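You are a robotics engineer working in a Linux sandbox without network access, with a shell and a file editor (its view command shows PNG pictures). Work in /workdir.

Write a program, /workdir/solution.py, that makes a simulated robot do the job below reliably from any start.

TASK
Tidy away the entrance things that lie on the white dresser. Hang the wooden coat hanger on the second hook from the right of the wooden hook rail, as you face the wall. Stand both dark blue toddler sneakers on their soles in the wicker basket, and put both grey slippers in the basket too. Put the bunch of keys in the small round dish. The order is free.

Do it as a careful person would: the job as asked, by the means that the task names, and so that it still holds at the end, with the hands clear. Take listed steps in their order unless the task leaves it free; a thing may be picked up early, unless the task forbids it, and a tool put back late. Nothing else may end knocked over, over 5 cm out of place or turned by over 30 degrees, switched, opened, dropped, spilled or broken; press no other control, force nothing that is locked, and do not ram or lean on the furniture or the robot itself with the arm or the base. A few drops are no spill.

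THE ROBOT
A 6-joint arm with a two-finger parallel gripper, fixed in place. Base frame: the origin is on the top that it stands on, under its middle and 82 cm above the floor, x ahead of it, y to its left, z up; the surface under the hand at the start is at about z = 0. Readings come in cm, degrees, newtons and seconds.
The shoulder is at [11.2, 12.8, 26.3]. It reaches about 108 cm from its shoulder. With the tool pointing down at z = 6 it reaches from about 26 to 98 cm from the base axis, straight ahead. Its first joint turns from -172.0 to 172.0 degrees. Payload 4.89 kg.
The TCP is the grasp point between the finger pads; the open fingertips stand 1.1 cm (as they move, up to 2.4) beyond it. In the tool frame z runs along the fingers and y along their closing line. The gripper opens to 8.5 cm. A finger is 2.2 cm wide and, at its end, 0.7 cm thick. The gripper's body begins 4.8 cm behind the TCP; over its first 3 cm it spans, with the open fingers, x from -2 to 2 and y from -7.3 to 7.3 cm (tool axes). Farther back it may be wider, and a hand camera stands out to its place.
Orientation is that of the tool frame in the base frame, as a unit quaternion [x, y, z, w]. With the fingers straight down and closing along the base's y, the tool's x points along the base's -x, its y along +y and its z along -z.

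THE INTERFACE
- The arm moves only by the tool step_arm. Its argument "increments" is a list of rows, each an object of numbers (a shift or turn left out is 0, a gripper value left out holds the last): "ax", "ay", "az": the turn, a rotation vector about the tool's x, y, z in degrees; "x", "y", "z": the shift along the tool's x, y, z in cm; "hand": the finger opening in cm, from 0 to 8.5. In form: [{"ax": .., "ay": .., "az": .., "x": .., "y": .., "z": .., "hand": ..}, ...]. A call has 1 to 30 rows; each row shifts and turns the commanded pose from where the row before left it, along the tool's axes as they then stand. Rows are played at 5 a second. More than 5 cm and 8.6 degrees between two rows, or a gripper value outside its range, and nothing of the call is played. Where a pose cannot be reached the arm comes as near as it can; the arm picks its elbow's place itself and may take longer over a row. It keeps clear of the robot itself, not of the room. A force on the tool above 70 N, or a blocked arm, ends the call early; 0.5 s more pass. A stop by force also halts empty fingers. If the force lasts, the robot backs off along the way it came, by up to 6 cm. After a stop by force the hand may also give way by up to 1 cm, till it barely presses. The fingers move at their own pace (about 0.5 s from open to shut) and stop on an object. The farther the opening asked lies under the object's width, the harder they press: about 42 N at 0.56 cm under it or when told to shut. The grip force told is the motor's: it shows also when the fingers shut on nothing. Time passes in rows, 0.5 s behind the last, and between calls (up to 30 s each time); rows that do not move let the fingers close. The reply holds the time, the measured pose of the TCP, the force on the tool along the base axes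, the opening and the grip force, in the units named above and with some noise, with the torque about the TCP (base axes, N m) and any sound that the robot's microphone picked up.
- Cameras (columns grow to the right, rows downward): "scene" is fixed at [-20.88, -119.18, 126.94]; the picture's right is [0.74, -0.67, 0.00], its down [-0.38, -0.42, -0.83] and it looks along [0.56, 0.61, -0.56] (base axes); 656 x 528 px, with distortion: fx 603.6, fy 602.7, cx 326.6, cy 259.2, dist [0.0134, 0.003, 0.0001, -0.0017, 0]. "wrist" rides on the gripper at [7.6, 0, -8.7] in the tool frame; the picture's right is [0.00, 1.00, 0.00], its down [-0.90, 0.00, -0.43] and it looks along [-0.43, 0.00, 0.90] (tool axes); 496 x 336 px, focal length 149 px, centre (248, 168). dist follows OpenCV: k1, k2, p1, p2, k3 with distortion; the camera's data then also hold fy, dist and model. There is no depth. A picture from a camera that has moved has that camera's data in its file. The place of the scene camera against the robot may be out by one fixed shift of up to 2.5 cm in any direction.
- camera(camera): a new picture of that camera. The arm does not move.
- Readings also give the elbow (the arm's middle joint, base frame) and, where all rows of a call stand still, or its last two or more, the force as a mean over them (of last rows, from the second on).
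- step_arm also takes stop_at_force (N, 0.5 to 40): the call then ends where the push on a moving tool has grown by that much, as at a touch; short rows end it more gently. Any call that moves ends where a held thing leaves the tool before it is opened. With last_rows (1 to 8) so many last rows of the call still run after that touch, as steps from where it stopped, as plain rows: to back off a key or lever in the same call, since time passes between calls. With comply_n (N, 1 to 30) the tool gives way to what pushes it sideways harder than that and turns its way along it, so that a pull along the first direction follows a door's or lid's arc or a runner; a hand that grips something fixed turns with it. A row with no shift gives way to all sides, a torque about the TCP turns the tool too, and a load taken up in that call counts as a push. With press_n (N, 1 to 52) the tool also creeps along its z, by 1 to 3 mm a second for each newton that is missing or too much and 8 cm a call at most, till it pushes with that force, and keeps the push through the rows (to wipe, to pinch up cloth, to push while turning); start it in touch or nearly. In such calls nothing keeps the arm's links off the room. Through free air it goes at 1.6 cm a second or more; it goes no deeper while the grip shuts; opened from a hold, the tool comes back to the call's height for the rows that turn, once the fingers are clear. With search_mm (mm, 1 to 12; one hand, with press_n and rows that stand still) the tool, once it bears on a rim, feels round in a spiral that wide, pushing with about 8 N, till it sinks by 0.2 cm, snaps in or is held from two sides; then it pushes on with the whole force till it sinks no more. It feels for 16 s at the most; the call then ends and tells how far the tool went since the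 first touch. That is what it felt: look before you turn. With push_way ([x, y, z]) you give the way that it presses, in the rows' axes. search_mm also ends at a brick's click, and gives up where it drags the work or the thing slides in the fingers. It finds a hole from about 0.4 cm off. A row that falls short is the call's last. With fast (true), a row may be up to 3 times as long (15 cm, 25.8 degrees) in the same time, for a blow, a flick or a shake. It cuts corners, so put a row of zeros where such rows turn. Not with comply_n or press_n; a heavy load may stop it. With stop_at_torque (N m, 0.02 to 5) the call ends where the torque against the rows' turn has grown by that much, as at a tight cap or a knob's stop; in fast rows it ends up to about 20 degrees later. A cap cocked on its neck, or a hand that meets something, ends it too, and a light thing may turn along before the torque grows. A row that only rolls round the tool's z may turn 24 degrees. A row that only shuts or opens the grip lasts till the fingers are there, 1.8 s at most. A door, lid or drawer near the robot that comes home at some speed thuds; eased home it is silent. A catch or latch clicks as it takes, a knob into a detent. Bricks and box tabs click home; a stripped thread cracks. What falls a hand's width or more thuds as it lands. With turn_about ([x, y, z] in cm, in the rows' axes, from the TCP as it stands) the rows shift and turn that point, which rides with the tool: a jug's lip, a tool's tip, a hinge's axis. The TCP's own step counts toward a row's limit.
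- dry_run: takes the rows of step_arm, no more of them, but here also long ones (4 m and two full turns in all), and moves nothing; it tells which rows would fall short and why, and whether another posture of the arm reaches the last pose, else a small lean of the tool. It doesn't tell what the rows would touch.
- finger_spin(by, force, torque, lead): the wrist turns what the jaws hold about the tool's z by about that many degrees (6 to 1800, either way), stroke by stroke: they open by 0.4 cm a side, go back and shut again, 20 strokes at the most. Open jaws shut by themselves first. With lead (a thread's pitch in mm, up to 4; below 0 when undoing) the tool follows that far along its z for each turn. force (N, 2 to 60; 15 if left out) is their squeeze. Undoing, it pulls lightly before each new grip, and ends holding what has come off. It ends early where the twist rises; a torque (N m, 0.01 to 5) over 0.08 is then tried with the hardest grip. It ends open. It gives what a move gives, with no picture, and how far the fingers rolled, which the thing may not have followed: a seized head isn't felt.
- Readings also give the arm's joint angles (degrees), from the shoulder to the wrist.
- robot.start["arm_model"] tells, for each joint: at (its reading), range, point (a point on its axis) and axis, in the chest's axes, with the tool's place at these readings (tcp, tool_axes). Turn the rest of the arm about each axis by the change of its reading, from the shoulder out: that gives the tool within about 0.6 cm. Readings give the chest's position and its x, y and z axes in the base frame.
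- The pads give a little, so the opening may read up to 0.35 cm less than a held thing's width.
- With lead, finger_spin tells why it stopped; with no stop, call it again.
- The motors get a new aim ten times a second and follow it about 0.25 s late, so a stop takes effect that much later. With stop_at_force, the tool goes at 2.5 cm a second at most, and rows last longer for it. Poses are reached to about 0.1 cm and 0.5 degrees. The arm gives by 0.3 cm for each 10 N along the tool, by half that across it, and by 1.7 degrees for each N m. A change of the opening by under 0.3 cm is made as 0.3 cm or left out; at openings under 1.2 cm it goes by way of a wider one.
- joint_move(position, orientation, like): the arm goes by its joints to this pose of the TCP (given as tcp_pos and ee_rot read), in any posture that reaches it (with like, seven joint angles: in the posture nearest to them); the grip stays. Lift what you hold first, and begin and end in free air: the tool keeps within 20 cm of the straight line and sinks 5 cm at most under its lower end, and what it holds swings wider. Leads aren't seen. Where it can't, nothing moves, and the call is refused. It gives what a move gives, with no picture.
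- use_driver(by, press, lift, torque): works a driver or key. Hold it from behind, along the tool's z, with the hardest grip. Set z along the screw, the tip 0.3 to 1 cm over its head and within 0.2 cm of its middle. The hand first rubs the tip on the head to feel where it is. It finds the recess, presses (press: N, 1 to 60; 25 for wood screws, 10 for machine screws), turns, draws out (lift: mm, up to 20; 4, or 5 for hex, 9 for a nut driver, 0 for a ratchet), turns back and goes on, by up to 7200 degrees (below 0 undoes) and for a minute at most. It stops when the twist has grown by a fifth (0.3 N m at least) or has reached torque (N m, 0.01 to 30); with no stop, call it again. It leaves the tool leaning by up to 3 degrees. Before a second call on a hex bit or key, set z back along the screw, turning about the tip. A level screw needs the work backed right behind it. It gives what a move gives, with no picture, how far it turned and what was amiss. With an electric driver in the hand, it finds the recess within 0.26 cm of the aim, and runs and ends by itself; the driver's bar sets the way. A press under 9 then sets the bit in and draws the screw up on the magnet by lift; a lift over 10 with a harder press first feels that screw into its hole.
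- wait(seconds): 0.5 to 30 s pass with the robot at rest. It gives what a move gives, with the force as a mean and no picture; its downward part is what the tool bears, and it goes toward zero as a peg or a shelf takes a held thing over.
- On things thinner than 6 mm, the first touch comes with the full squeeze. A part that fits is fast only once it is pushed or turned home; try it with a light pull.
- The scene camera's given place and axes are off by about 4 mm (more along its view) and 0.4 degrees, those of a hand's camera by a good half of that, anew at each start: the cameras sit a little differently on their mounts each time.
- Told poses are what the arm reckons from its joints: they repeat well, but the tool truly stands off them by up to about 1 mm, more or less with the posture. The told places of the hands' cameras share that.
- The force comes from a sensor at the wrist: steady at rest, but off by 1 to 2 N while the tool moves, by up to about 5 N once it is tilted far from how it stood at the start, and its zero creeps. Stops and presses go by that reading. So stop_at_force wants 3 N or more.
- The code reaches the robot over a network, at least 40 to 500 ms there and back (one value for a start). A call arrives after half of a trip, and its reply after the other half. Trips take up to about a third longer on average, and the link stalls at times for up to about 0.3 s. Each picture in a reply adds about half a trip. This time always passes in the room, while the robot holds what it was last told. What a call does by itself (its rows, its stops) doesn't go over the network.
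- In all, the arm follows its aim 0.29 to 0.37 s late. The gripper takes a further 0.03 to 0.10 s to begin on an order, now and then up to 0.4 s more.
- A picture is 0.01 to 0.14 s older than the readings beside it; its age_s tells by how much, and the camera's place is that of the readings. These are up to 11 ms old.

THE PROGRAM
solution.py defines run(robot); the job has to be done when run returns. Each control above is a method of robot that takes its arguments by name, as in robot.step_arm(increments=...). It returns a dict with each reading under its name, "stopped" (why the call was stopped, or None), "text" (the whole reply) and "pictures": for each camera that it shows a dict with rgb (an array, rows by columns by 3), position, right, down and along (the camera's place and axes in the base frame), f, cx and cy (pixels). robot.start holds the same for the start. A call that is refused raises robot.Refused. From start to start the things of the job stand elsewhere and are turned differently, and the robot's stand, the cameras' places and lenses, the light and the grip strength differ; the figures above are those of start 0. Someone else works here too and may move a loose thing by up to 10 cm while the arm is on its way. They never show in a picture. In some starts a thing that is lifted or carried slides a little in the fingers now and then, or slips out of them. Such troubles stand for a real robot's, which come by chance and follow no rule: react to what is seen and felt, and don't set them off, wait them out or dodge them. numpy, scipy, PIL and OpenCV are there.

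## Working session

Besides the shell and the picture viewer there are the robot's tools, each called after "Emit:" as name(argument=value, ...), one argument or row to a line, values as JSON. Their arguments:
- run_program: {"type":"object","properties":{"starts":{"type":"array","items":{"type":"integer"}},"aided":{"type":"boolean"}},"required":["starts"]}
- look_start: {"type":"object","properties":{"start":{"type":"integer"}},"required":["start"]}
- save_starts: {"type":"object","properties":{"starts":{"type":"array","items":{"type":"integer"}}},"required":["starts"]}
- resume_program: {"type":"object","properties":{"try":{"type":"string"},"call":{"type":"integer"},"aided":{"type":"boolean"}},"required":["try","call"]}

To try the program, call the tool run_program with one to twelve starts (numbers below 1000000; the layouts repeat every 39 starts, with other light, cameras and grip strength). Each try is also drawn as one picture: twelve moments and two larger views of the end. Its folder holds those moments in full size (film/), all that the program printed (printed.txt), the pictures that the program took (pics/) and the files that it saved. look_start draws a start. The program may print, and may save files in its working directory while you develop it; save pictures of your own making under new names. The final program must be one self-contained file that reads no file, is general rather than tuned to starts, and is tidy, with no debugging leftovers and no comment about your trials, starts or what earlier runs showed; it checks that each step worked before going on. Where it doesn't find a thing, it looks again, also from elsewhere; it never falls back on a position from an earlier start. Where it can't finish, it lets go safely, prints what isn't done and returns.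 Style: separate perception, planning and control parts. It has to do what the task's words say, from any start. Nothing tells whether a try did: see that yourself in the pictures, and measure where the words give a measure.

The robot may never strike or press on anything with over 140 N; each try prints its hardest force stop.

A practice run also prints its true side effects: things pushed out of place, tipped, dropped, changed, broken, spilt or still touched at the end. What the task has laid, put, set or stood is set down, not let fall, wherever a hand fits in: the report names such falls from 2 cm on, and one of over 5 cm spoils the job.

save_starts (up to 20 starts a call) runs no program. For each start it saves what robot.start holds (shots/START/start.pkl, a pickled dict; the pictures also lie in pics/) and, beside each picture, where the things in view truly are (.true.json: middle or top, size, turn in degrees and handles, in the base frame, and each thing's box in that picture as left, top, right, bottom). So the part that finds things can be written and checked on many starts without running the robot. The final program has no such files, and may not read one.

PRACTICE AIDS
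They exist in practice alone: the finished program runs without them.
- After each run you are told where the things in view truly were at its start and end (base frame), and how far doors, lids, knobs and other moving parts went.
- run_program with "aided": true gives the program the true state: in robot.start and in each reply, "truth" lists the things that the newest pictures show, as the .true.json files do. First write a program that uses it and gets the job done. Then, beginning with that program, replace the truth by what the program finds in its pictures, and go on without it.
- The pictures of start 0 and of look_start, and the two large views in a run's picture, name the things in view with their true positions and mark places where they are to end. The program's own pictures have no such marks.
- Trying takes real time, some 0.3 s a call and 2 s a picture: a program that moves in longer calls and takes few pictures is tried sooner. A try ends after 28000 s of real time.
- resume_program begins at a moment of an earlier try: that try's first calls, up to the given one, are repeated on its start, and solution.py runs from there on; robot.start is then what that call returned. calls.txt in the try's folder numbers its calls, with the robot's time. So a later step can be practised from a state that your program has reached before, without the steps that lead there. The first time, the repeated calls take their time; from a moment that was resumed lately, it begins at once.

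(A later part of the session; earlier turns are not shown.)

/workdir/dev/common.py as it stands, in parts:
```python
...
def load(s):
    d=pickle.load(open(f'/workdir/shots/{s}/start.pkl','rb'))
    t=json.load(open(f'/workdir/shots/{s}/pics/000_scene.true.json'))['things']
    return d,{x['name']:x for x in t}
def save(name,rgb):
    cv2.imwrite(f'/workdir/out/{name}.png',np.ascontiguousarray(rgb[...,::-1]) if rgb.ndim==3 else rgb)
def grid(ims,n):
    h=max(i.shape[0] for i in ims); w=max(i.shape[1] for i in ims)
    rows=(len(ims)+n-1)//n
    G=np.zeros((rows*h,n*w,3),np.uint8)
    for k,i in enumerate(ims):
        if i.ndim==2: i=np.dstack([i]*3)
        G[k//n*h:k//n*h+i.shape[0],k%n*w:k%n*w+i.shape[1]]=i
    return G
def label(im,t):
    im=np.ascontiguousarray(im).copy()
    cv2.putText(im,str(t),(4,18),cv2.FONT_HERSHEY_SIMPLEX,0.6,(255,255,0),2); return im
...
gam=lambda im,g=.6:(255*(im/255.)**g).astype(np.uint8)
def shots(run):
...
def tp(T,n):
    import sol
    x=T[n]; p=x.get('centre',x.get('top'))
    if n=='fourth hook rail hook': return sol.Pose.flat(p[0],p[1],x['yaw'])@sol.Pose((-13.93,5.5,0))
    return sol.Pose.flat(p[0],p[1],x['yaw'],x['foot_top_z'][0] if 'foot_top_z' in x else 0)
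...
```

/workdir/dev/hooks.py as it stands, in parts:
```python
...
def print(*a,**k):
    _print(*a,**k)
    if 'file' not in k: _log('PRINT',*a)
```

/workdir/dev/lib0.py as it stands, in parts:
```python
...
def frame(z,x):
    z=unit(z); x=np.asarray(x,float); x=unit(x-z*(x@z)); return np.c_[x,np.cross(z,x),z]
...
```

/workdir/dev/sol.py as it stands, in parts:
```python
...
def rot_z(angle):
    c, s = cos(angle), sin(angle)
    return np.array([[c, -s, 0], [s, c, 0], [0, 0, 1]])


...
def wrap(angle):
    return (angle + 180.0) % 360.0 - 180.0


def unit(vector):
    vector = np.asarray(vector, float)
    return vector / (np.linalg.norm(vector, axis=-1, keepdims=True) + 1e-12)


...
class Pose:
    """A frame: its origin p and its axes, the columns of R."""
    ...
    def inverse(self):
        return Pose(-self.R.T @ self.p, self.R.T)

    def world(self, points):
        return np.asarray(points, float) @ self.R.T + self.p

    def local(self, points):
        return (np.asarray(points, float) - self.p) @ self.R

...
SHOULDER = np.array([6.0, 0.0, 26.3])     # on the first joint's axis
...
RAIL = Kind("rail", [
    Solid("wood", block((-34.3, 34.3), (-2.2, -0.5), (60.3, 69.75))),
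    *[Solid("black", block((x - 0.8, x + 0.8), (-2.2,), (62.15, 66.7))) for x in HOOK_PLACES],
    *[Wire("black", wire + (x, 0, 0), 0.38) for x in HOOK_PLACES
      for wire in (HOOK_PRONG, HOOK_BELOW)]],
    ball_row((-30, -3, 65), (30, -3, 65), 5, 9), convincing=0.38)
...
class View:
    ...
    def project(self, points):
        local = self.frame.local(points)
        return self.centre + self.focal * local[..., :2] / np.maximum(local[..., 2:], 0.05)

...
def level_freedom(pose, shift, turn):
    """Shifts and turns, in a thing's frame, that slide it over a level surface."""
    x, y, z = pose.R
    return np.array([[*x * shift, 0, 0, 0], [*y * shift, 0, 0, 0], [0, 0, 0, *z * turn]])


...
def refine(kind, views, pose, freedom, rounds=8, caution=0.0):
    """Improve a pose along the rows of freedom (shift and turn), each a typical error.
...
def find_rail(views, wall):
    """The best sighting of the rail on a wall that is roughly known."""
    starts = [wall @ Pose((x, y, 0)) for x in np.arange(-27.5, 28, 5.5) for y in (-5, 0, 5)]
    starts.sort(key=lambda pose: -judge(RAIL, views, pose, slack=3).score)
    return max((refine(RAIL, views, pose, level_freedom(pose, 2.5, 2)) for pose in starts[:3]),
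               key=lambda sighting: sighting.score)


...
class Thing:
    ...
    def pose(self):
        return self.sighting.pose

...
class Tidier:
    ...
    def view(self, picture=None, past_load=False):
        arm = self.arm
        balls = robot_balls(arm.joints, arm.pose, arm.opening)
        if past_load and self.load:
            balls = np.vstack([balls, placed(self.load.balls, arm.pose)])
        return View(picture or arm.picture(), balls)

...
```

```bash
cd /workdir/dev; cat build.sh shim.py hooks.py common.py cal.py summ.py sel.sh sheet.py sub.py; ls; ls /workdir /workdir/tries 2>/dev/null | head -80
```

```text
#!/bin/sh
cd /workdir/dev
if [ "$1" = final ]; then cat src/*.py > ../solution.py
elif [ "$1" = debug ]; then cat src/*.py shim.py hooks.py > ../solution.py
else cat src/*.py $1 shim.py hooks.py > ../solution.py; fi
cat src/*.py > sol.py
python3 -c "import ast;ast.parse(open('/workdir/solution.py').read())"


# ---------------- practice only ----------------
import pickle as _pickle, sys as _sys
_SHOTS=[]; _TRUTH={}; _TAG=['']; _LOG=open('log.txt','w'); _N=[0]
def _log(*a): print('[%d]'%_N[0],*a,file=_LOG); _LOG.flush()
def _where(k=2):
    fr=_sys._getframe(k); names=[]
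    while fr is not None and len(names)<9:
        if fr.f_code.co_name[0] not in '_<' and fr.f_code.co_name not in('picture','view','run'): names.append(fr.f_code.co_name)
        fr=fr.f_back
    return '<'.join(names[:4])
class _Spy:
    def __init__(s,r): s.r=r; s.start=r.start; s.Refused=r.Refused; s.last=r.start; s._keep(r.start,'start')
    def _keep(s,r,tag):
        if 'tcp_pos' in r: s.last=r
        for x in r.get('truth') or []: _TRUTH[x['name']]=x
        for cam,c in (r.get('pictures') or {}).items():
            l=s.last; c=dict(c); c['rgb']=cv2.imencode('.png',c['rgb'])[1]
            c.update(cam=cam,tag=tag,truth=r.get('truth'),tcp=l['tcp_pos'],quat=l['ee_rot'],width=l['gripper_width'],call=_N[0]); _SHOTS.append(c)
    def __getattr__(s,name):
        f=getattr(s.r,name)
        def g(**k):
            _N[0]+=1; r=f(**k); w=_where()
            s._keep(r,'%d %s'%(_N[0],_TAG[0] or w))
            if r.get('stopped'): _log('STOP',r['stopped'][:90],w,np.round(r['tcp_pos'],1),np.round(r['contact_force'],1),np.round(r['joint angles']).astype(int))
            for l in r['text'].split('\n'):
                if name!='dry_run' and ('sound' in l or 'heard' in l or 'short' in l): _log(l[:150],w)
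            return r
        return g
_run=run
def run(robot):
    try: _run(_Spy(robot))
    finally: _pickle.dump(_SHOTS,open('shots.pkl','wb'))
import time as _time
_NAMES={'sneaker':['left toddler sneaker','right toddler sneaker'],'slipper':['left kids slipper','right kids slipper'],'keys':['bunch of keys'],'dish':['key dish'],'hanger':['wooden hanger'],'basket':['basket'],'rail':['fourth hook rail hook']}
def _err(s):
    if s is None: return 'None'
    out='%s %.2f seen %.1f at %s yaw %.0f tilt %.0f'%(s.kind.name,s.score,s.seen,s.pose.p.round(1),s.pose.yaw,s.pose.tilt)
    T=[_TRUTH[n] for n in _NAMES[s.kind.name] if n in _TRUTH]
    if T:
        mid={'sneaker':(0,0,3.6),'slipper':(0,0,2.2),'keys':(0,0,.35),'hanger':(0,0,.7),'rail':(13.93,-5.5,66.8)}.get(s.kind.name,(0,0,.8)); m=s.pose.world(mid)
        x=min(T,key=lambda x:np.linalg.norm(np.array(x.get('centre',x.get('top')))-m)); e=m-x.get('centre',x.get('top'))
        out+=' | err %s %.0f ttilt %s'%(e.round(1),wrap(s.pose.yaw-x['yaw']) if s.kind.name!='dish' else 0,x.get('tilt'))
    return out
def _hook(name,fmt):
    f=globals()[name]
    def g(*a,**k):
        t=_time.process_time(); r=f(*a,**k); w=_where(); m=fmt(r,w,*a)
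        if m: _log(name,m,'(%.1fs)'%(_time.process_time()-t),w)
        return r
    globals()[name]=g
def _tool(p):
    q=joints_for(p); return '%s q %s'%(p.p.round(1),None if q is None else q.round().astype(int))
_hook('refine',lambda r,w,*a: None if w.startswith(('search','scan')) else _err(r))
_hook('search',lambda r,w,*a: '; '.join([_err(s) for s in r[:1]]+['%.2f@%.0f,%.0f'%(s.score,*s.pose.p[:2]) for s in r[1:4]]))
_hook('find_rail',lambda r,w,*a:_err(r))
_hook('find_clutter',lambda r,w,*a:(np.save('clutter%d.npy'%_N[0],r),len(r))[1])
for _n in ('plan_shoe_grasp','plan_shoe_drop','plan_hanger_grasp','plan_keys_pinch','plan_keys_slide','plan_keys_drop'):
    _hook(_n,lambda r,w,*a: None if 'room' in w else 'None' if r is None else _tool(r.tool)+' tilt %.0f open %s slide %s'%(180-r.tool.tilt,getattr(r,'opening',''),getattr(r,'slide','')))
_hook('plan_route',lambda r,w,*a:'None %s %s'%(a[0].round(),a[1].round()) if r is None else None)
_print=print
def print(*a,**k):
    _print(*a,**k)
    if 'file' not in k: _log('PRINT',*a)
import pickle, json, numpy as np, cv2
def load(s):
    d=pickle.load(open(f'/workdir/shots/{s}/start.pkl','rb'))
    t=json.load(open(f'/workdir/shots/{s}/pics/000_scene.true.json'))['things']
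    return d,{x['name']:x for x in t}
def save(name,rgb):
    cv2.imwrite(f'/workdir/out/{name}.png',np.ascontiguousarray(rgb[...,::-1]) if rgb.ndim==3 else rgb)
def grid(ims,n):
    h=max(i.shape[0] for i in ims); w=max(i.shape[1] for i in ims)
    rows=(len(ims)+n-1)//n
    G=np.zeros((rows*h,n*w,3),np.uint8)
    for k,i in enumerate(ims):
        if i.ndim==2: i=np.dstack([i]*3)
        G[k//n*h:k//n*h+i.shape[0],k%n*w:k%n*w+i.shape[1]]=i
    return G
def label(im,t):
    im=np.ascontiguousarray(im).copy()
    cv2.putText(im,str(t),(4,18),cv2.FONT_HERSHEY_SIMPLEX,0.6,(255,255,0),2); return im
def proj(c,P):
    P=np.asarray(P,float)-c['position']; z=P@c['along']; x=P@c['right']/z; y=P@c['down']/z
    if 'dist' in c:
        k1,k2,p1,p2,k3=c['dist']; r=x*x+y*y; g=1+k1*r+k2*r*r+k3*r**3
        x,y=x*g+2*p1*x*y+p2*(r+2*x*x),y*g+p1*(r+2*y*y)+2*p2*x*y
    return np.stack([c['cx']+c['f']*x,c['cy']+c.get('fy',c['f'])*y],-1),z
def ray(c,u,v):
    d=np.array(c['along'])+np.array(c['right'])*(u-c['cx'])/c['f']+np.array(c['down'])*(v-c['cy'])/c['f']; return d/np.linalg.norm(d)
def tri(obs):
    A=np.zeros((3,3)); b=np.zeros(3)
    for c,u,v in obs:
        d=ray(c,u,v); M=np.eye(3)-np.outer(d,d); A+=M; b+=M@c['position']
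    p=np.linalg.solve(A,b); return p,[round(float(np.linalg.norm(np.cross(p-c['position'],ray(c,u,v)))),2) for c,u,v in obs]
def ortho(c,o,a,b,ar,br,res,ticks=None):
    A,B=np.meshgrid(np.arange(ar[0],ar[1],res),np.arange(br[1],br[0],-res))
    uv,z=proj(c,o+A[...,None]*a+B[...,None]*b); uv[z<=0]=-99
    im=cv2.remap(c['rgb'],(uv[...,0]-.5).astype(np.float32),(uv[...,1]-.5).astype(np.float32),cv2.INTER_CUBIC)
    if ticks:
        ov=im.copy()
        for t in np.arange(np.ceil(ar[0]/ticks)*ticks,ar[1],ticks):
            x=int(round((t-ar[0])/res)); cv2.line(ov,(x,0),(x,im.shape[0]),(0,255,255),1); cv2.putText(im,'%g'%t,(x+2,12),0,.4,(255,255,0),1)
        for t in np.arange(np.ceil(br[0]/ticks)*ticks,br[1],ticks):
            y=int(round((br[1]-t)/res)); cv2.line(ov,(0,y),(im.shape[1],y),(0,255,255),1); cv2.putText(im,'%g'%t,(2,y-2),0,.4,(255,255,0),1)
        im=cv2.addWeighted(im,.8,ov,.2,0)
    return im
import glob
def pics(run,cam='wrist'):
    out=[]
    for f in sorted(glob.glob(f'/workdir/runs/{run}/pics/*_{cam}.json')):
        c={k:(np.array(v) if isinstance(v,list) else v) for k,v in json.load(open(f)).items()}
        c['rgb']=cv2.imread(f[:-5]+'.png')[...,::-1].copy(); c['file']=f; out.append(c)
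    return out
gam=lambda im,g=.6:(255*(im/255.)**g).astype(np.uint8)
def shots(run):
    S=pickle.load(open(f'/workdir/runs/{run}/shots.pkl','rb'))
    for c in S:
        if c['rgb'].ndim!=3: c['rgb']=cv2.imdecode(c['rgb'],1)
        c['T']={x['name']:x for x in c['truth'] or []}
    import sol
    cam=lambda c: sol.Pose(c['position'],np.c_[c['right'],c['down'],c['along']])
    W=[c for c in S if c['cam']=='wrist']; rel=cam(W[0]).inverse()@tool(W[0])
    for c in W:
        if c['tcp'] is None:
            t=cam(c)@rel; c['tcp']=t.p; c['quat']=sol.Rotation.from_matrix(t.R).as_quat(); g=c['tag']
            c['width']=(7.2 if ('kids' in g or 'todd' in g) and g.split()[1] in('hover','low','down') else 4.2 if g.split()[1] in('shut','lift','over','set','done') else 8.5)
    return S
RUNS=['007_start0','007_start1','007_start3','008_start2','008_start7','008_start17','008_start19','008_start26','008_start34']
def tp(T,n):
    import sol
    x=T[n]; p=x.get('centre',x.get('top'))
    if n=='fourth hook rail hook': return sol.Pose.flat(p[0],p[1],x['yaw'])@sol.Pose((-13.93,5.5,0))
    return sol.Pose.flat(p[0],p[1],x['yaw'],x['foot_top_z'][0] if 'foot_top_z' in x else 0)
def tool(c):
    import sol
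    return sol.Pose(c['tcp'],sol.Rotation.from_quat(c['quat']).as_matrix())
def view(c):
    import sol
    if 'V' not in c:
        t=tool(c); q=sol.joints_for(t,10)
        c['V']=sol.View(c,sol.robot_balls(q,t,c['width']))
    return c['V']
def overlay(c,items,k=4,pad=14,box=None,g=.8):
    import sol
    V=view(c); pts=[]
    for kind,pose,col in items:
        for p in sol.probes_of(kind,V,pose):
            if p.outward is not None: pts+=[(uv,col) for uv in V.project(pose.world(p.points[p.weights>0]))]
    a=np.array([p for p,_ in pts])
    if box is None: lo=np.clip(a.min(0)-pad,0,(480,320)).astype(int); hi=np.clip(a.max(0)+pad,lo+10,(496,336)).astype(int)
    else: lo,hi=np.array(box[:2]),np.array(box[2:])
    if k>20: k=k/max(hi-lo)
    im=gam(c['rgb'],g).copy(); im[V.free==0,0]=np.maximum(im[V.free==0,0],70)
    im=cv2.resize(im[lo[1]:hi[1],lo[0]:hi[0]],None,fx=k,fy=k,interpolation=cv2.INTER_CUBIC)
    for p,col in pts: cv2.circle(im,tuple(((p+.5-lo)*k*16).astype(int).tolist()),22,col,-1,cv2.LINE_AA,4)
    return im
from sol import *
from scipy.optimize import least_squares
def landmarks(view,grey):
    points, looks = cv2.SIFT_create(600,contrastThreshold=0.015).detectAndCompute(grey, cv2.erode(view.free.astype(np.uint8),np.ones((9,9),np.uint8)))
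    pixels=np.array([p.pt for p in points])-0.25
    return unit(np.c_[(pixels-view.centre)/view.focal,np.ones(len(pixels))]), looks
def misses(a,b,ra,rb):
    """angle (deg) by which the rays miss"""
    ra,rb=ra@a.R.T,rb@b.R.T; base=unit(b.p-a.p)
    na,nb=np.cross(ra,base),np.cross(rb,base)
    return np.degrees((na*rb).sum(1)/np.sqrt((na**2).sum(1)+(nb**2).sum(1)+1e-9))
def motion(x): return Pose(x[:3],Rotation.from_rotvec(x[3:],degrees=True).as_matrix())
def calibrate(views,greys,verbose=False):
    marks=[landmarks(v,g) for v,g in zip(views,greys)]; pairs=[]
    for i,j in itertools.combinations(range(len(views)),2):
        a,b=views[i].frame,views[j].frame
        if a.gap(b)[0]<3: continue
        m=[(x.queryIdx,x.trainIdx) for x,y in cv2.BFMatcher().knnMatch(marks[i][1],marks[j][1],2) if x.distance<0.72*y.distance]
        if len(m)<8: continue
        m=np.array(m); ra,rb=marks[i][0][m[:,0]],marks[j][0][m[:,1]]
        ok=np.abs(misses(a,b,ra,rb))<1.5
        if ok.sum()>=8 and ok.mean()>0.4: pairs.append((a,b,ra[ok],rb[ok]))
        if verbose and ok.sum()>=8: print(i,j,len(m),ok.sum(),end='; ')
    def res(x):
        d=motion(x); return np.concatenate([misses(a@d,b@d,ra,rb)/0.1 for a,b,ra,rb in pairs]+[x/0.3])
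    r=least_squares(res,np.zeros(6),loss='cauchy')
    sd=np.sqrt(np.diag(np.linalg.inv(r.jac.T@r.jac)))
    return r.x,sd,len(r.fun),np.median(np.abs(res(np.zeros(6))))*.1,np.median(np.abs(r.fun))*.1
if __name__=='__main__':
  import sys,time,glob
  from common import *
  for d in sorted(sum([glob.glob(f'/workdir/runs/{p}*') for p in sys.argv[1:]],[])):
    run=d.split('/')[-1]
    A=[c for c in shots(run) if c['cam']=='wrist']; S=[c for c in A if c['call']<=21 and 'reach' not in c['tag']]
    V=[view(c) for c in S]; t=time.time()
    x,sd,n,r0,r1=calibrate(V,[cv2.cvtColor(c['rgb'],cv2.COLOR_RGB2GRAY) for c in S],len(sys.argv)==2 and 'start' in sys.argv[1])
    print(run,x.round(2),sd.round(2),n,'%.2f>%.2f %.1fs'%(r0,r1,time.time()-t))
    R=[c for c in S if 'find_wall' in c['tag']]; w=tp(R[0]['T'],'fourth hook rail hook')
    T={}
    for c in S: T.update(c['T'])
    for k in (0,1):
        if k:
            for v in V: v.frame=v.frame@motion(x)
        s=refine(RAIL,[view(c) for c in R],w@Pose((0.3,0.5,0)),level_freedom(w,0.8,0.8))
        o='   rail %.2f %s %.1f'%(s.score,w.local(s.pose.world((13.93,-5.5,0)))[:2].round(2)-(13.93,-5.5),wrap(s.pose.yaw-w.yaw))
        for n,K in (('key dish',DISH),('wooden hanger',HANGER),('bunch of keys',KEYS),('basket',BASKET)):
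            p=tp(T,n); p.p[2]=0; s=refine(K,V[-6:],p,level_freedom(p,.4,2)); o+=' | %s %.2f %s'%(K.name,s.score,(s.pose.p-p.p)[:2].round(1))
        print(o)
import sys,re,glob,collections,numpy as np
for pat in sys.argv[1:]:
  G=collections.defaultdict(list)
  for d in sorted(glob.glob(f'/workdir/runs/{pat}*/')):
    name=d.split('/')[-2][4:]; out=[]
    for l in open(d+'log.txt'):
        n=l.split()[0]
        if 'PRINT' in l and 'Everything' not in l: out.append(n+l.split('PRINT')[1].strip()[:70])
        elif 'STOP' in l:
            m=re.search(r'(\w+<\S+) (\[.*)',l); w=m.group(1)
            if not any(k in w for k in('set_down','pinch_flat','slide_keys')) or 'changed by' not in l: out.append(n+'STOP '+l.split(':')[1][:25]+' '+w[-36:]+m.group(2))
        elif 'sound' in l or 'heard' in l or 'short' in l or ('None' in l.split('|')[0] and 'plan_' in l and 'pinch' not in l and 'slide None' not in l): out.append(l.strip()[:110])
        m=re.match(r'\[\d+\] (refine|search|find_rail) (\w+) ([-\d.]+) seen ([\d.]+).*err \[(.*)\] (-?\d+) .*s\) (\S+)',l)
        if m:
            e=np.array(m.group(5).split(),float); w='<'.join(m.group(7).split('<')[:3]) 
            G[m.group(2),m.group(1)[0]+':'+w].append((float(m.group(3)),np.linalg.norm(e[:2]),abs(e[2]),name+n))
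    print(name,'; '.join(out))
  if len(sys.argv)==2:
   for k,v in sorted(G.items()):
    ok=[x for x in v if x[1]<3.5] or v
    lo=min(ok); w=max(ok,key=lambda x:x[1])
    print('%-8s%-46s n%3d/%3d sc %.2f(%s) med %.2f  err med %.1f max %.1f(%s) z %.1f'%(k[0],k[1][:45],len(ok),len(v),lo[0],lo[3][5:],np.median([x[0] for x in ok]),np.median([x[1] for x in ok]),w[1],w[3][5:],max(x[2] for x in ok)))
#!/bin/bash
awk -v a=$2 -v b=$3 '{n=substr($1,2)+0; if(n>=a&&n<=b)print}' /workdir/runs/$1/log.txt | sed -E 's/ seen / s/; s/\([0-9.]+s\) //; s/ +/ /g; s/stopped in row [0-9]+: the force on the tool changed by as much as was asked; the commanded p[a-z]*/touch/; s/best_sighting</bs</; s/<work_on.*//; s/ open slide//; s/ slide None//' | grep -E "${4:-.}" | grep -vE "${5:-^$}" | cut -c1-${6:-160}
import sys
from common import *
S=shots(sys.argv[1])
sel=sys.argv[2] if len(sys.argv)>2 else ':'
S=[c for c in S if c['cam']=='wrist']
if ',' in sel or sel.isdigit(): S=[c for c in S if c['call'] in eval('['+sel+']')]
elif '-' in sel and ':' not in sel: a,b=map(int,sel.split('-')); S=[c for c in S if a<=c['call']<=b]
else: S=eval('S['+sel+']')
k=float(sys.argv[3]) if len(sys.argv)>3 else 1
ims=[label(cv2.resize(gam(c['rgb'],.8),None,fx=k,fy=k,interpolation=cv2.INTER_AREA),c['tag'][:int(40*k)]) for c in S]
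save('a',grid(ims,min(len(ims),int(4.01/k))))
def sub(p,*pairs):
    p='/workdir/dev/src/'+p; s=open(p).read()
    for a,b in pairs:
        assert s.count(a)==1,(p,a,s.count(a))
        s=s.replace(a,b)
    open(p,'w').write(s)
build.sh
cal.py
common.py
e1.py
e2.py
e3.py
e4.py
e5.py
e6.py
e7.py
hooks.py
lib0.py
sel.sh
sheet.py
shim.py
sol.py
src
src_v1
src_v2
sub.py
summ.py
t1.py
t10.py
t11.py
t12.py
t13.py
t2.py
t20.py
t21.py
t22.py
t23.py
t24.py
t3.py
t4.py
t5.py
t6.py
t7.py
t8.py
thread.py
tune.py
x_dry.py
x_tip.py
/workdir:
dev
out
pics
runs
shots
solution.py
start0
```

```bash
cd /workdir/dev; ./build.sh debug; ls ../runs | tr '\n' ' '; echo; time python3 cal.py 017 013
```

```text
003_start0 004_start0 005_start0 006_start0 007_start0 007_start1 007_start3 008_start17 008_start19 008_start2 008_start26 008_start34 008_start7 009_start14 010_start17 010_start19 011_start17 011_start19 012_start0 013_start1 013_start2 013_start3 013_start4 014_start5 014_start6 015_start6 015_start8 016_start8 017_start10 017_start5 017_start6 017_start7 017_start8 017_start9 
013_start1 [-0.05 -0.2  -0.05 -0.06  0.15 -0.28] [0.09 0.19 0.29 0.08 0.06 0.06] 385 0.10>0.09 1.0s
   rail 0.54 [0.01 0.09] 0.1 | dish 0.51 [-0.1 -0.3] | hanger 0.56 [ 0.4 -0.5] | keys 0.51 [-0.1 -0.1] | basket 0.66 [-0.4 -0.1]
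   rail 0.58 [0.   0.22] 0.1 | dish 0.52 [0.1 0. ] | hanger 0.57 [ 0.7 -0.5] | keys 0.54 [0.1 0. ] | basket 0.70 [-0.2 -0.1]
013_start2 [ 0.05  0.42  0.16  0.13 -0.08  0.15] [0.04 0.21 0.39 0.06 0.04 0.06] 366 0.12>0.11 0.9s
   rail 0.55 [ 0.25 -0.14] 0.5 | dish 0.51 [-0.1  0.2] | hanger 0.41 [0.6 0. ] | keys 0.47 [-0.1  0.1] | basket 0.55 [0.1 0.4]
   rail 0.56 [0.12 0.13] 0.3 | dish 0.50 [-0.1 -0.1] | hanger 0.40 [ 0.3 -0.2] | keys 0.47 [-0.1 -0.2] | basket 0.57 [0.3 0. ]
013_start3 [-0.01  0.24  0.14 -0.15  0.27 -0.07] [0.03 0.27 0.36 0.08 0.03 0.06] 295 0.17>0.08 0.8s
   rail 0.58 [0.26 0.06] -0.4 | dish 0.55 [ 0.3 -0.4] | hanger 0.52 [ 0.2 -0.2] | keys 0.66 [ 0.2 -0.2] | basket 0.63 [-0.  -0.4]
   rail 0.45 [-0.27  1.51] 0.7 | dish 0.56 [0.4 0.1] | hanger 0.52 [0.2 0.3] | keys 0.68 [0.3 0.1] | basket 0.63 [-0. -0.]
013_start4 [ 0.12 -0.   -0.   -0.1  -0.01  0.13] [0.1  0.29 0.3  0.11 0.06 0.06] 240 0.09>0.06 0.9s
   rail 0.57 [ 0.1  -0.18] 0.0 | dish 0.52 [0.1 0.1] | hanger 0.56 [-0.2  0.5] | keys 0.44 [0.1 0.2] | basket 0.64 [-0.4  0.2]
   rail 0.57 [-0.07 -0.13] -0.0 | dish 0.52 [ 0.1 -0.1] | hanger 0.57 [-0.2  0.3] | keys 0.44 [0.1 0.1] | basket 0.67 [-0.3 -0. ]
017_start10 [ 0.4   0.32 -0.06  0.04  0.01 -0.18] [0.05 0.26 0.21 0.12 0.06 0.11] 268 0.18>0.11 0.8s
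   rail 0.45 [-0.11  0.51] 0.6 | dish 0.51 [0.3 0.2] | hanger 0.46 [0.6 0. ] | keys 0.49 [0.3 0.3] | basket 0.66 [-0.2  0.3]
   rail 0.52 [-0.04  0.38] 0.5 | dish 0.50 [ 0.3 -0.3] | hanger 0.46 [0.  0.3] | keys 0.51 [ 0.4 -0.1] | basket 0.62 [ 0.  -0.1]
017_start5 [-0.09  0.06  0.02  0.04 -0.24  0.11] [0.01 0.16 0.28 0.07 0.03 0.06] 369 0.14>0.08 0.9s
   rail 0.55 [0.25 0.38] 0.4 | dish 0.53 [ 0.5 -0.3] | hanger 0.52 [ 0.3 -0. ] | keys 0.59 [ 0.4 -0.2] | basket 0.65 [ 0.2 -0.5]
   rail 0.58 [0.13 0.09] 0.3 | dish 0.56 [ 0.3 -0.2] | hanger 0.54 [ 0.1 -0. ] | keys 0.62 [ 0.2 -0.1] | basket 0.70 [ 0.  -0.3]
017_start6 [-0.19  0.15 -0.05 -0.46  0.03  0.29] [0.06 0.19 0.29 0.06 0.04 0.07] 370 0.10>0.08 0.8s
   rail 0.44 [-0.25 -0.11] -0.2 | dish 0.49 [0.4 0.4] | hanger 0.52 [0.4 0.6] | keys 0.44 [0.1 0.4] | basket 0.62 [-0.2  0. ]
   rail 0.53 [-0.13 -0.02] 0.2 | dish 0.49 [ 0.4 -0.1] | hanger 0.53 [ 0.1 -0.1] | keys 0.43 [ 0.2 -0.1] | basket 0.66 [-0.3 -0.3]
017_start7 [-0.01  0.16  0.07 -0.23  0.13 -0.02] [0.02 0.19 0.31 0.07 0.05 0.09] 268 0.13>0.08 0.7s
   rail 0.47 [-0.14  0.17] -0.2 | dish 0.62 [ 0.2 -0.2] | hanger 0.59 [-0.1 -0.2] | keys 0.69 [ 0.  -0.2] | basket 0.66 [-0.1  0.5]
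   rail 0.58 [0.   0.04] 0.1 | dish 0.63 [0.1 0.2] | hanger 0.60 [-0.2  0.2] | keys 0.69 [-0.   0.2] | basket 0.65 [-0.1 -0.2]
017_start8 [-0.2  -0.16 -0.06 -0.1  -0.03  0.05] [0.02 0.12 0.12 0.09 0.03 0.05] 413 0.12>0.10 0.9s
   rail 0.57 [-0.02  0.33] 0.1 | dish 0.51 [0.1 0. ] | hanger 0.43 [-1.  0.] | keys 0.53 [-0.  0.] | basket 0.63 [-0.2  0.7]
   rail 0.52 [-0.08  0.15] 0.1 | dish 0.51 [ 0.3 -0.1] | hanger 0.44 [-0.7 -0. ] | keys 0.52 [ 0.2 -0. ] | basket 0.62 [0.  0.6]
017_start9 [ 0.03 -0.05  0.05  0.01  0.07  0.05] [0.02 0.17 0.27 0.06 0.03 0.05] 355 0.07>0.05 0.7s
   rail 0.58 [-0.18 -0.25] 0.2 | dish 0.56 [-0.1  0. ] | hanger 0.65 [ 0.4 -0.3] | keys 0.60 [-0.  0.] | basket 0.69 [-0.4 -0. ]
   rail 0.58 [-0.13 -0.17] 0.1 | dish 0.56 [0. 0.] | hanger 0.64 [ 0.4 -0.3] | keys 0.60 [0.1 0. ] | basket 0.70 [-0.2 -0.2]
real	0m30.520s
user	0m27.270s
sys	0m1.595s
```

```bash
cd /workdir/dev; cat > t25.py <<'E'
import sys,glob,time
from sol import *
from common import *
for d in sorted(sum([glob.glob(f'/workdir/runs/{p}*') for p in ('012','013','017','014','015')],[])):
    run=d.split('/')[-1]
    A=[c for c in shots(run) if c['cam']=='wrist']; R=[c for c in A if 'find_wall' in c['tag']]
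    if len(R)<2: continue
    w=tp(R[0]['T'],'fourth hook rail hook'); V=[view(c) for c in R]
    e=lambda s:'%.2f %s %.1f'%(s.score,w.local(s.pose.world((13.93,-5.5,0)))[:2].round(2)-(13.93,-5.5),wrap(s.pose.yaw-w.yaw))
    r=find_rail(V[:1],w@Pose((2,3,0),rot_z(2))); t=time.time()
    hook=Pose((13.93,0,0))
    F=[refine(RAIL,V,r.pose@hook@Pose((0,y,0),rot_z(a))@hook.inverse(),level_freedom(r.pose,0.35,0.5)) for y in (-1.6,-0.8,0,0.8,1.6) for a in (0,)]
    F.sort(key=lambda s:-s.score)
    print(run,e(r),'|',e(F[0]),'|',' '.join('%.2f'%s.score for s in F),'%.1f'%(time.time()-t))
E
python3 t25.py
```

```text
013_start1 0.63 [-0.04 -0.04] -0.1 | 0.54 [0.01 0.09] 0.1 | 0.54 0.54 0.54 0.52 0.49 0.9
013_start2 0.62 [ 0.13 -0.2 ] 0.4 | 0.55 [ 0.25 -0.14] 0.5 | 0.55 0.55 0.55 0.54 0.53 0.8
013_start3 0.61 [0.26 0.08] -0.3 | 0.59 [0.25 0.06] -0.4 | 0.59 0.59 0.58 0.57 0.53 0.9
013_start4 0.62 [ 0.18 -0.14] 0.2 | 0.57 [ 0.1  -0.17] 0.0 | 0.57 0.57 0.57 0.54 0.52 0.9
014_start5 0.58 [0.32 0.17] 0.2 | 0.55 [0.09 0.24] 0.0 | 0.55 0.55 0.55 0.54 0.48 0.9
014_start6 0.48 [-0.24  2.17] 2.6 | 0.43 [-0.04  0.08] 0.4 | 0.43 0.41 0.41 0.41 0.40 0.9
015_start6 0.48 [-0.4   2.12] 2.3 | 0.42 [0.   0.11] 0.6 | 0.42 0.42 0.42 0.42 0.41 0.9
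015_start8 0.59 [0.06 0.4 ] 0.4 | 0.56 [0.04 0.39] 0.3 | 0.56 0.56 0.56 0.56 0.55 0.9
017_start10 0.51 [-0.19  1.28] 1.4 | 0.45 [-0.12  0.6 ] 0.6 | 0.45 0.45 0.45 0.45 0.44 0.9
017_start5 0.57 [0.32 0.21] 0.3 | 0.55 [0.25 0.38] 0.4 | 0.55 0.55 0.55 0.54 0.48 0.9
017_start6 0.48 [-0.4   2.05] 2.2 | 0.43 [-0.05  0.06] 0.4 | 0.43 0.41 0.41 0.41 0.41 0.9
017_start7 0.52 [-0.19  0.87] 0.8 | 0.47 [-0.14  0.17] -0.2 | 0.47 0.47 0.47 0.45 0.44 0.9
017_start8 0.59 [0.04 0.38] 0.3 | 0.57 [-0.03  0.33] 0.1 | 0.57 0.57 0.57 0.56 0.55 0.9
017_start9 0.60 [-0.19 -0.08] 0.3 | 0.59 [-0.18 -0.25] 0.2 | 0.59 0.58 0.58 0.56 0.55 0.9
```

```bash
cd /workdir/dev; sed -i 's/level_freedom(r.pose,0.35,0.5))/np.vstack([level_freedom(r.pose,0.35,0.5),[0,0,0.25,0,0,0]]),rounds=10)/; s/round(2)-(13.93,-5.5),/round(2)-(13.93,-5.5),/; s/,.%.1f.%(time.time()-t))/,"z %.2f"%F[0].pose.p[2])/' t25.py; python3 t25.py
```

```text
013_start1 0.63 [-0.04 -0.04] -0.1 | 0.55 [0.   0.07] 0.1 | 0.55 0.55 0.55 0.53 0.52 z 0.05
013_start2 0.62 [ 0.13 -0.2 ] 0.4 | 0.59 [ 0.22 -0.03] 0.4 | 0.59 0.59 0.59 0.59 0.55 z -0.20
013_start3 0.61 [0.26 0.08] -0.3 | 0.60 [ 0.23 -0.07] -0.4 | 0.60 0.60 0.60 0.58 0.56 z 0.07
013_start4 0.62 [ 0.18 -0.14] 0.2 | 0.57 [ 0.1  -0.15] 0.0 | 0.57 0.57 0.57 0.56 0.52 z -0.05
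014_start5 0.58 [0.32 0.17] 0.2 | 0.55 [0.11 0.15] -0.1 | 0.55 0.55 0.55 0.53 0.51 z 0.08
014_start6 0.48 [-0.24  2.17] 2.6 | 0.48 [0.05 0.19] 0.7 | 0.48 0.48 0.43 0.42 0.41 z 0.54
015_start6 0.48 [-0.4   2.12] 2.3 | 0.48 [0.07 0.26] 0.9 | 0.48 0.47 0.45 0.42 0.41 z 0.53
015_start8 0.59 [0.06 0.4 ] 0.4 | 0.57 [-0.01  0.24] 0.2 | 0.57 0.57 0.57 0.55 0.54 z 0.07
017_start10 0.51 [-0.19  1.28] 1.4 | 0.49 [-0.14  0.39] 0.7 | 0.49 0.49 0.49 0.48 0.44 z 0.43
017_start5 0.57 [0.32 0.21] 0.3 | 0.55 [0.07 0.14] -0.1 | 0.55 0.55 0.55 0.53 0.52 z 0.12
017_start6 0.48 [-0.4   2.05] 2.2 | 0.47 [0.04 0.21] 0.8 | 0.47 0.47 0.44 0.42 0.40 z 0.54
017_start7 0.52 [-0.19  0.87] 0.8 | 0.50 [-0.09 -0.07] 0.1 | 0.50 0.50 0.50 0.49 0.45 z 0.35
017_start8 0.59 [0.04 0.38] 0.3 | 0.57 [0.02 0.18] 0.1 | 0.57 0.57 0.57 0.55 0.53 z 0.09
017_start9 0.60 [-0.19 -0.08] 0.3 | 0.59 [-0.18 -0.35] 0.1 | 0.59 0.59 0.59 0.57 0.53 z 0.06
```

```bash
cd /workdir/dev; cat > t26.py <<'E'
import sys
from sol import *
from common import *
ims=[]
for run in sys.argv[1:]:
    A=[c for c in shots(run) if c['cam']=='wrist']; R=[c for c in A if 'find_wall' in c['tag']]
    w=tp(R[0]['T'],'fourth hook rail hook'); S=[c for c in A if 'survey' in c['tag']][:6]
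    res=0.16; X,Y=np.meshgrid(np.arange(-50,85,res),np.arange(0,-85,-res)); P=w.world(np.dstack([X,Y,0*X]))
    best=np.zeros(X.shape); im=np.zeros(X.shape+(3,),np.uint8)
    for c in S:
        V=view(c); px=V.project(P).astype(np.float32); fr=cv2.remap(V.free,px,None,cv2.INTER_LINEAR)
        wt=fr*unit(V.frame.p-P)[...,2]**4; r=cv2.remap(c['rgb'],px,None,cv2.INTER_CUBIC); m=wt>best; im[m]=r[m]; best[m]=wt[m]
    im=gam(im,.8).copy(); cl=np.load(sorted(glob.glob(f'/workdir/runs/{run}/clutter*.npy'),key=lambda f:int(f.split('clutter')[-1][:-4]))[0])
    for b in cl:
        l=w.local(b[:3]); cv2.circle(im,(int((l[0]+50)/res),int(-l[1]/res)),1+int(b[2]/1.6),(255,0,255),1)
    l=w.local(SHOULDER); cv2.circle(im,(int((l[0]+50)/res),int(-l[1]/res)),20,(255,0,0),2)
    ims.append(label(im,run))
save('a',grid(ims,2))
E
python3 t26.py 017_start5 017_start8 017_start10 013_start2
```

```text
(no output)
```

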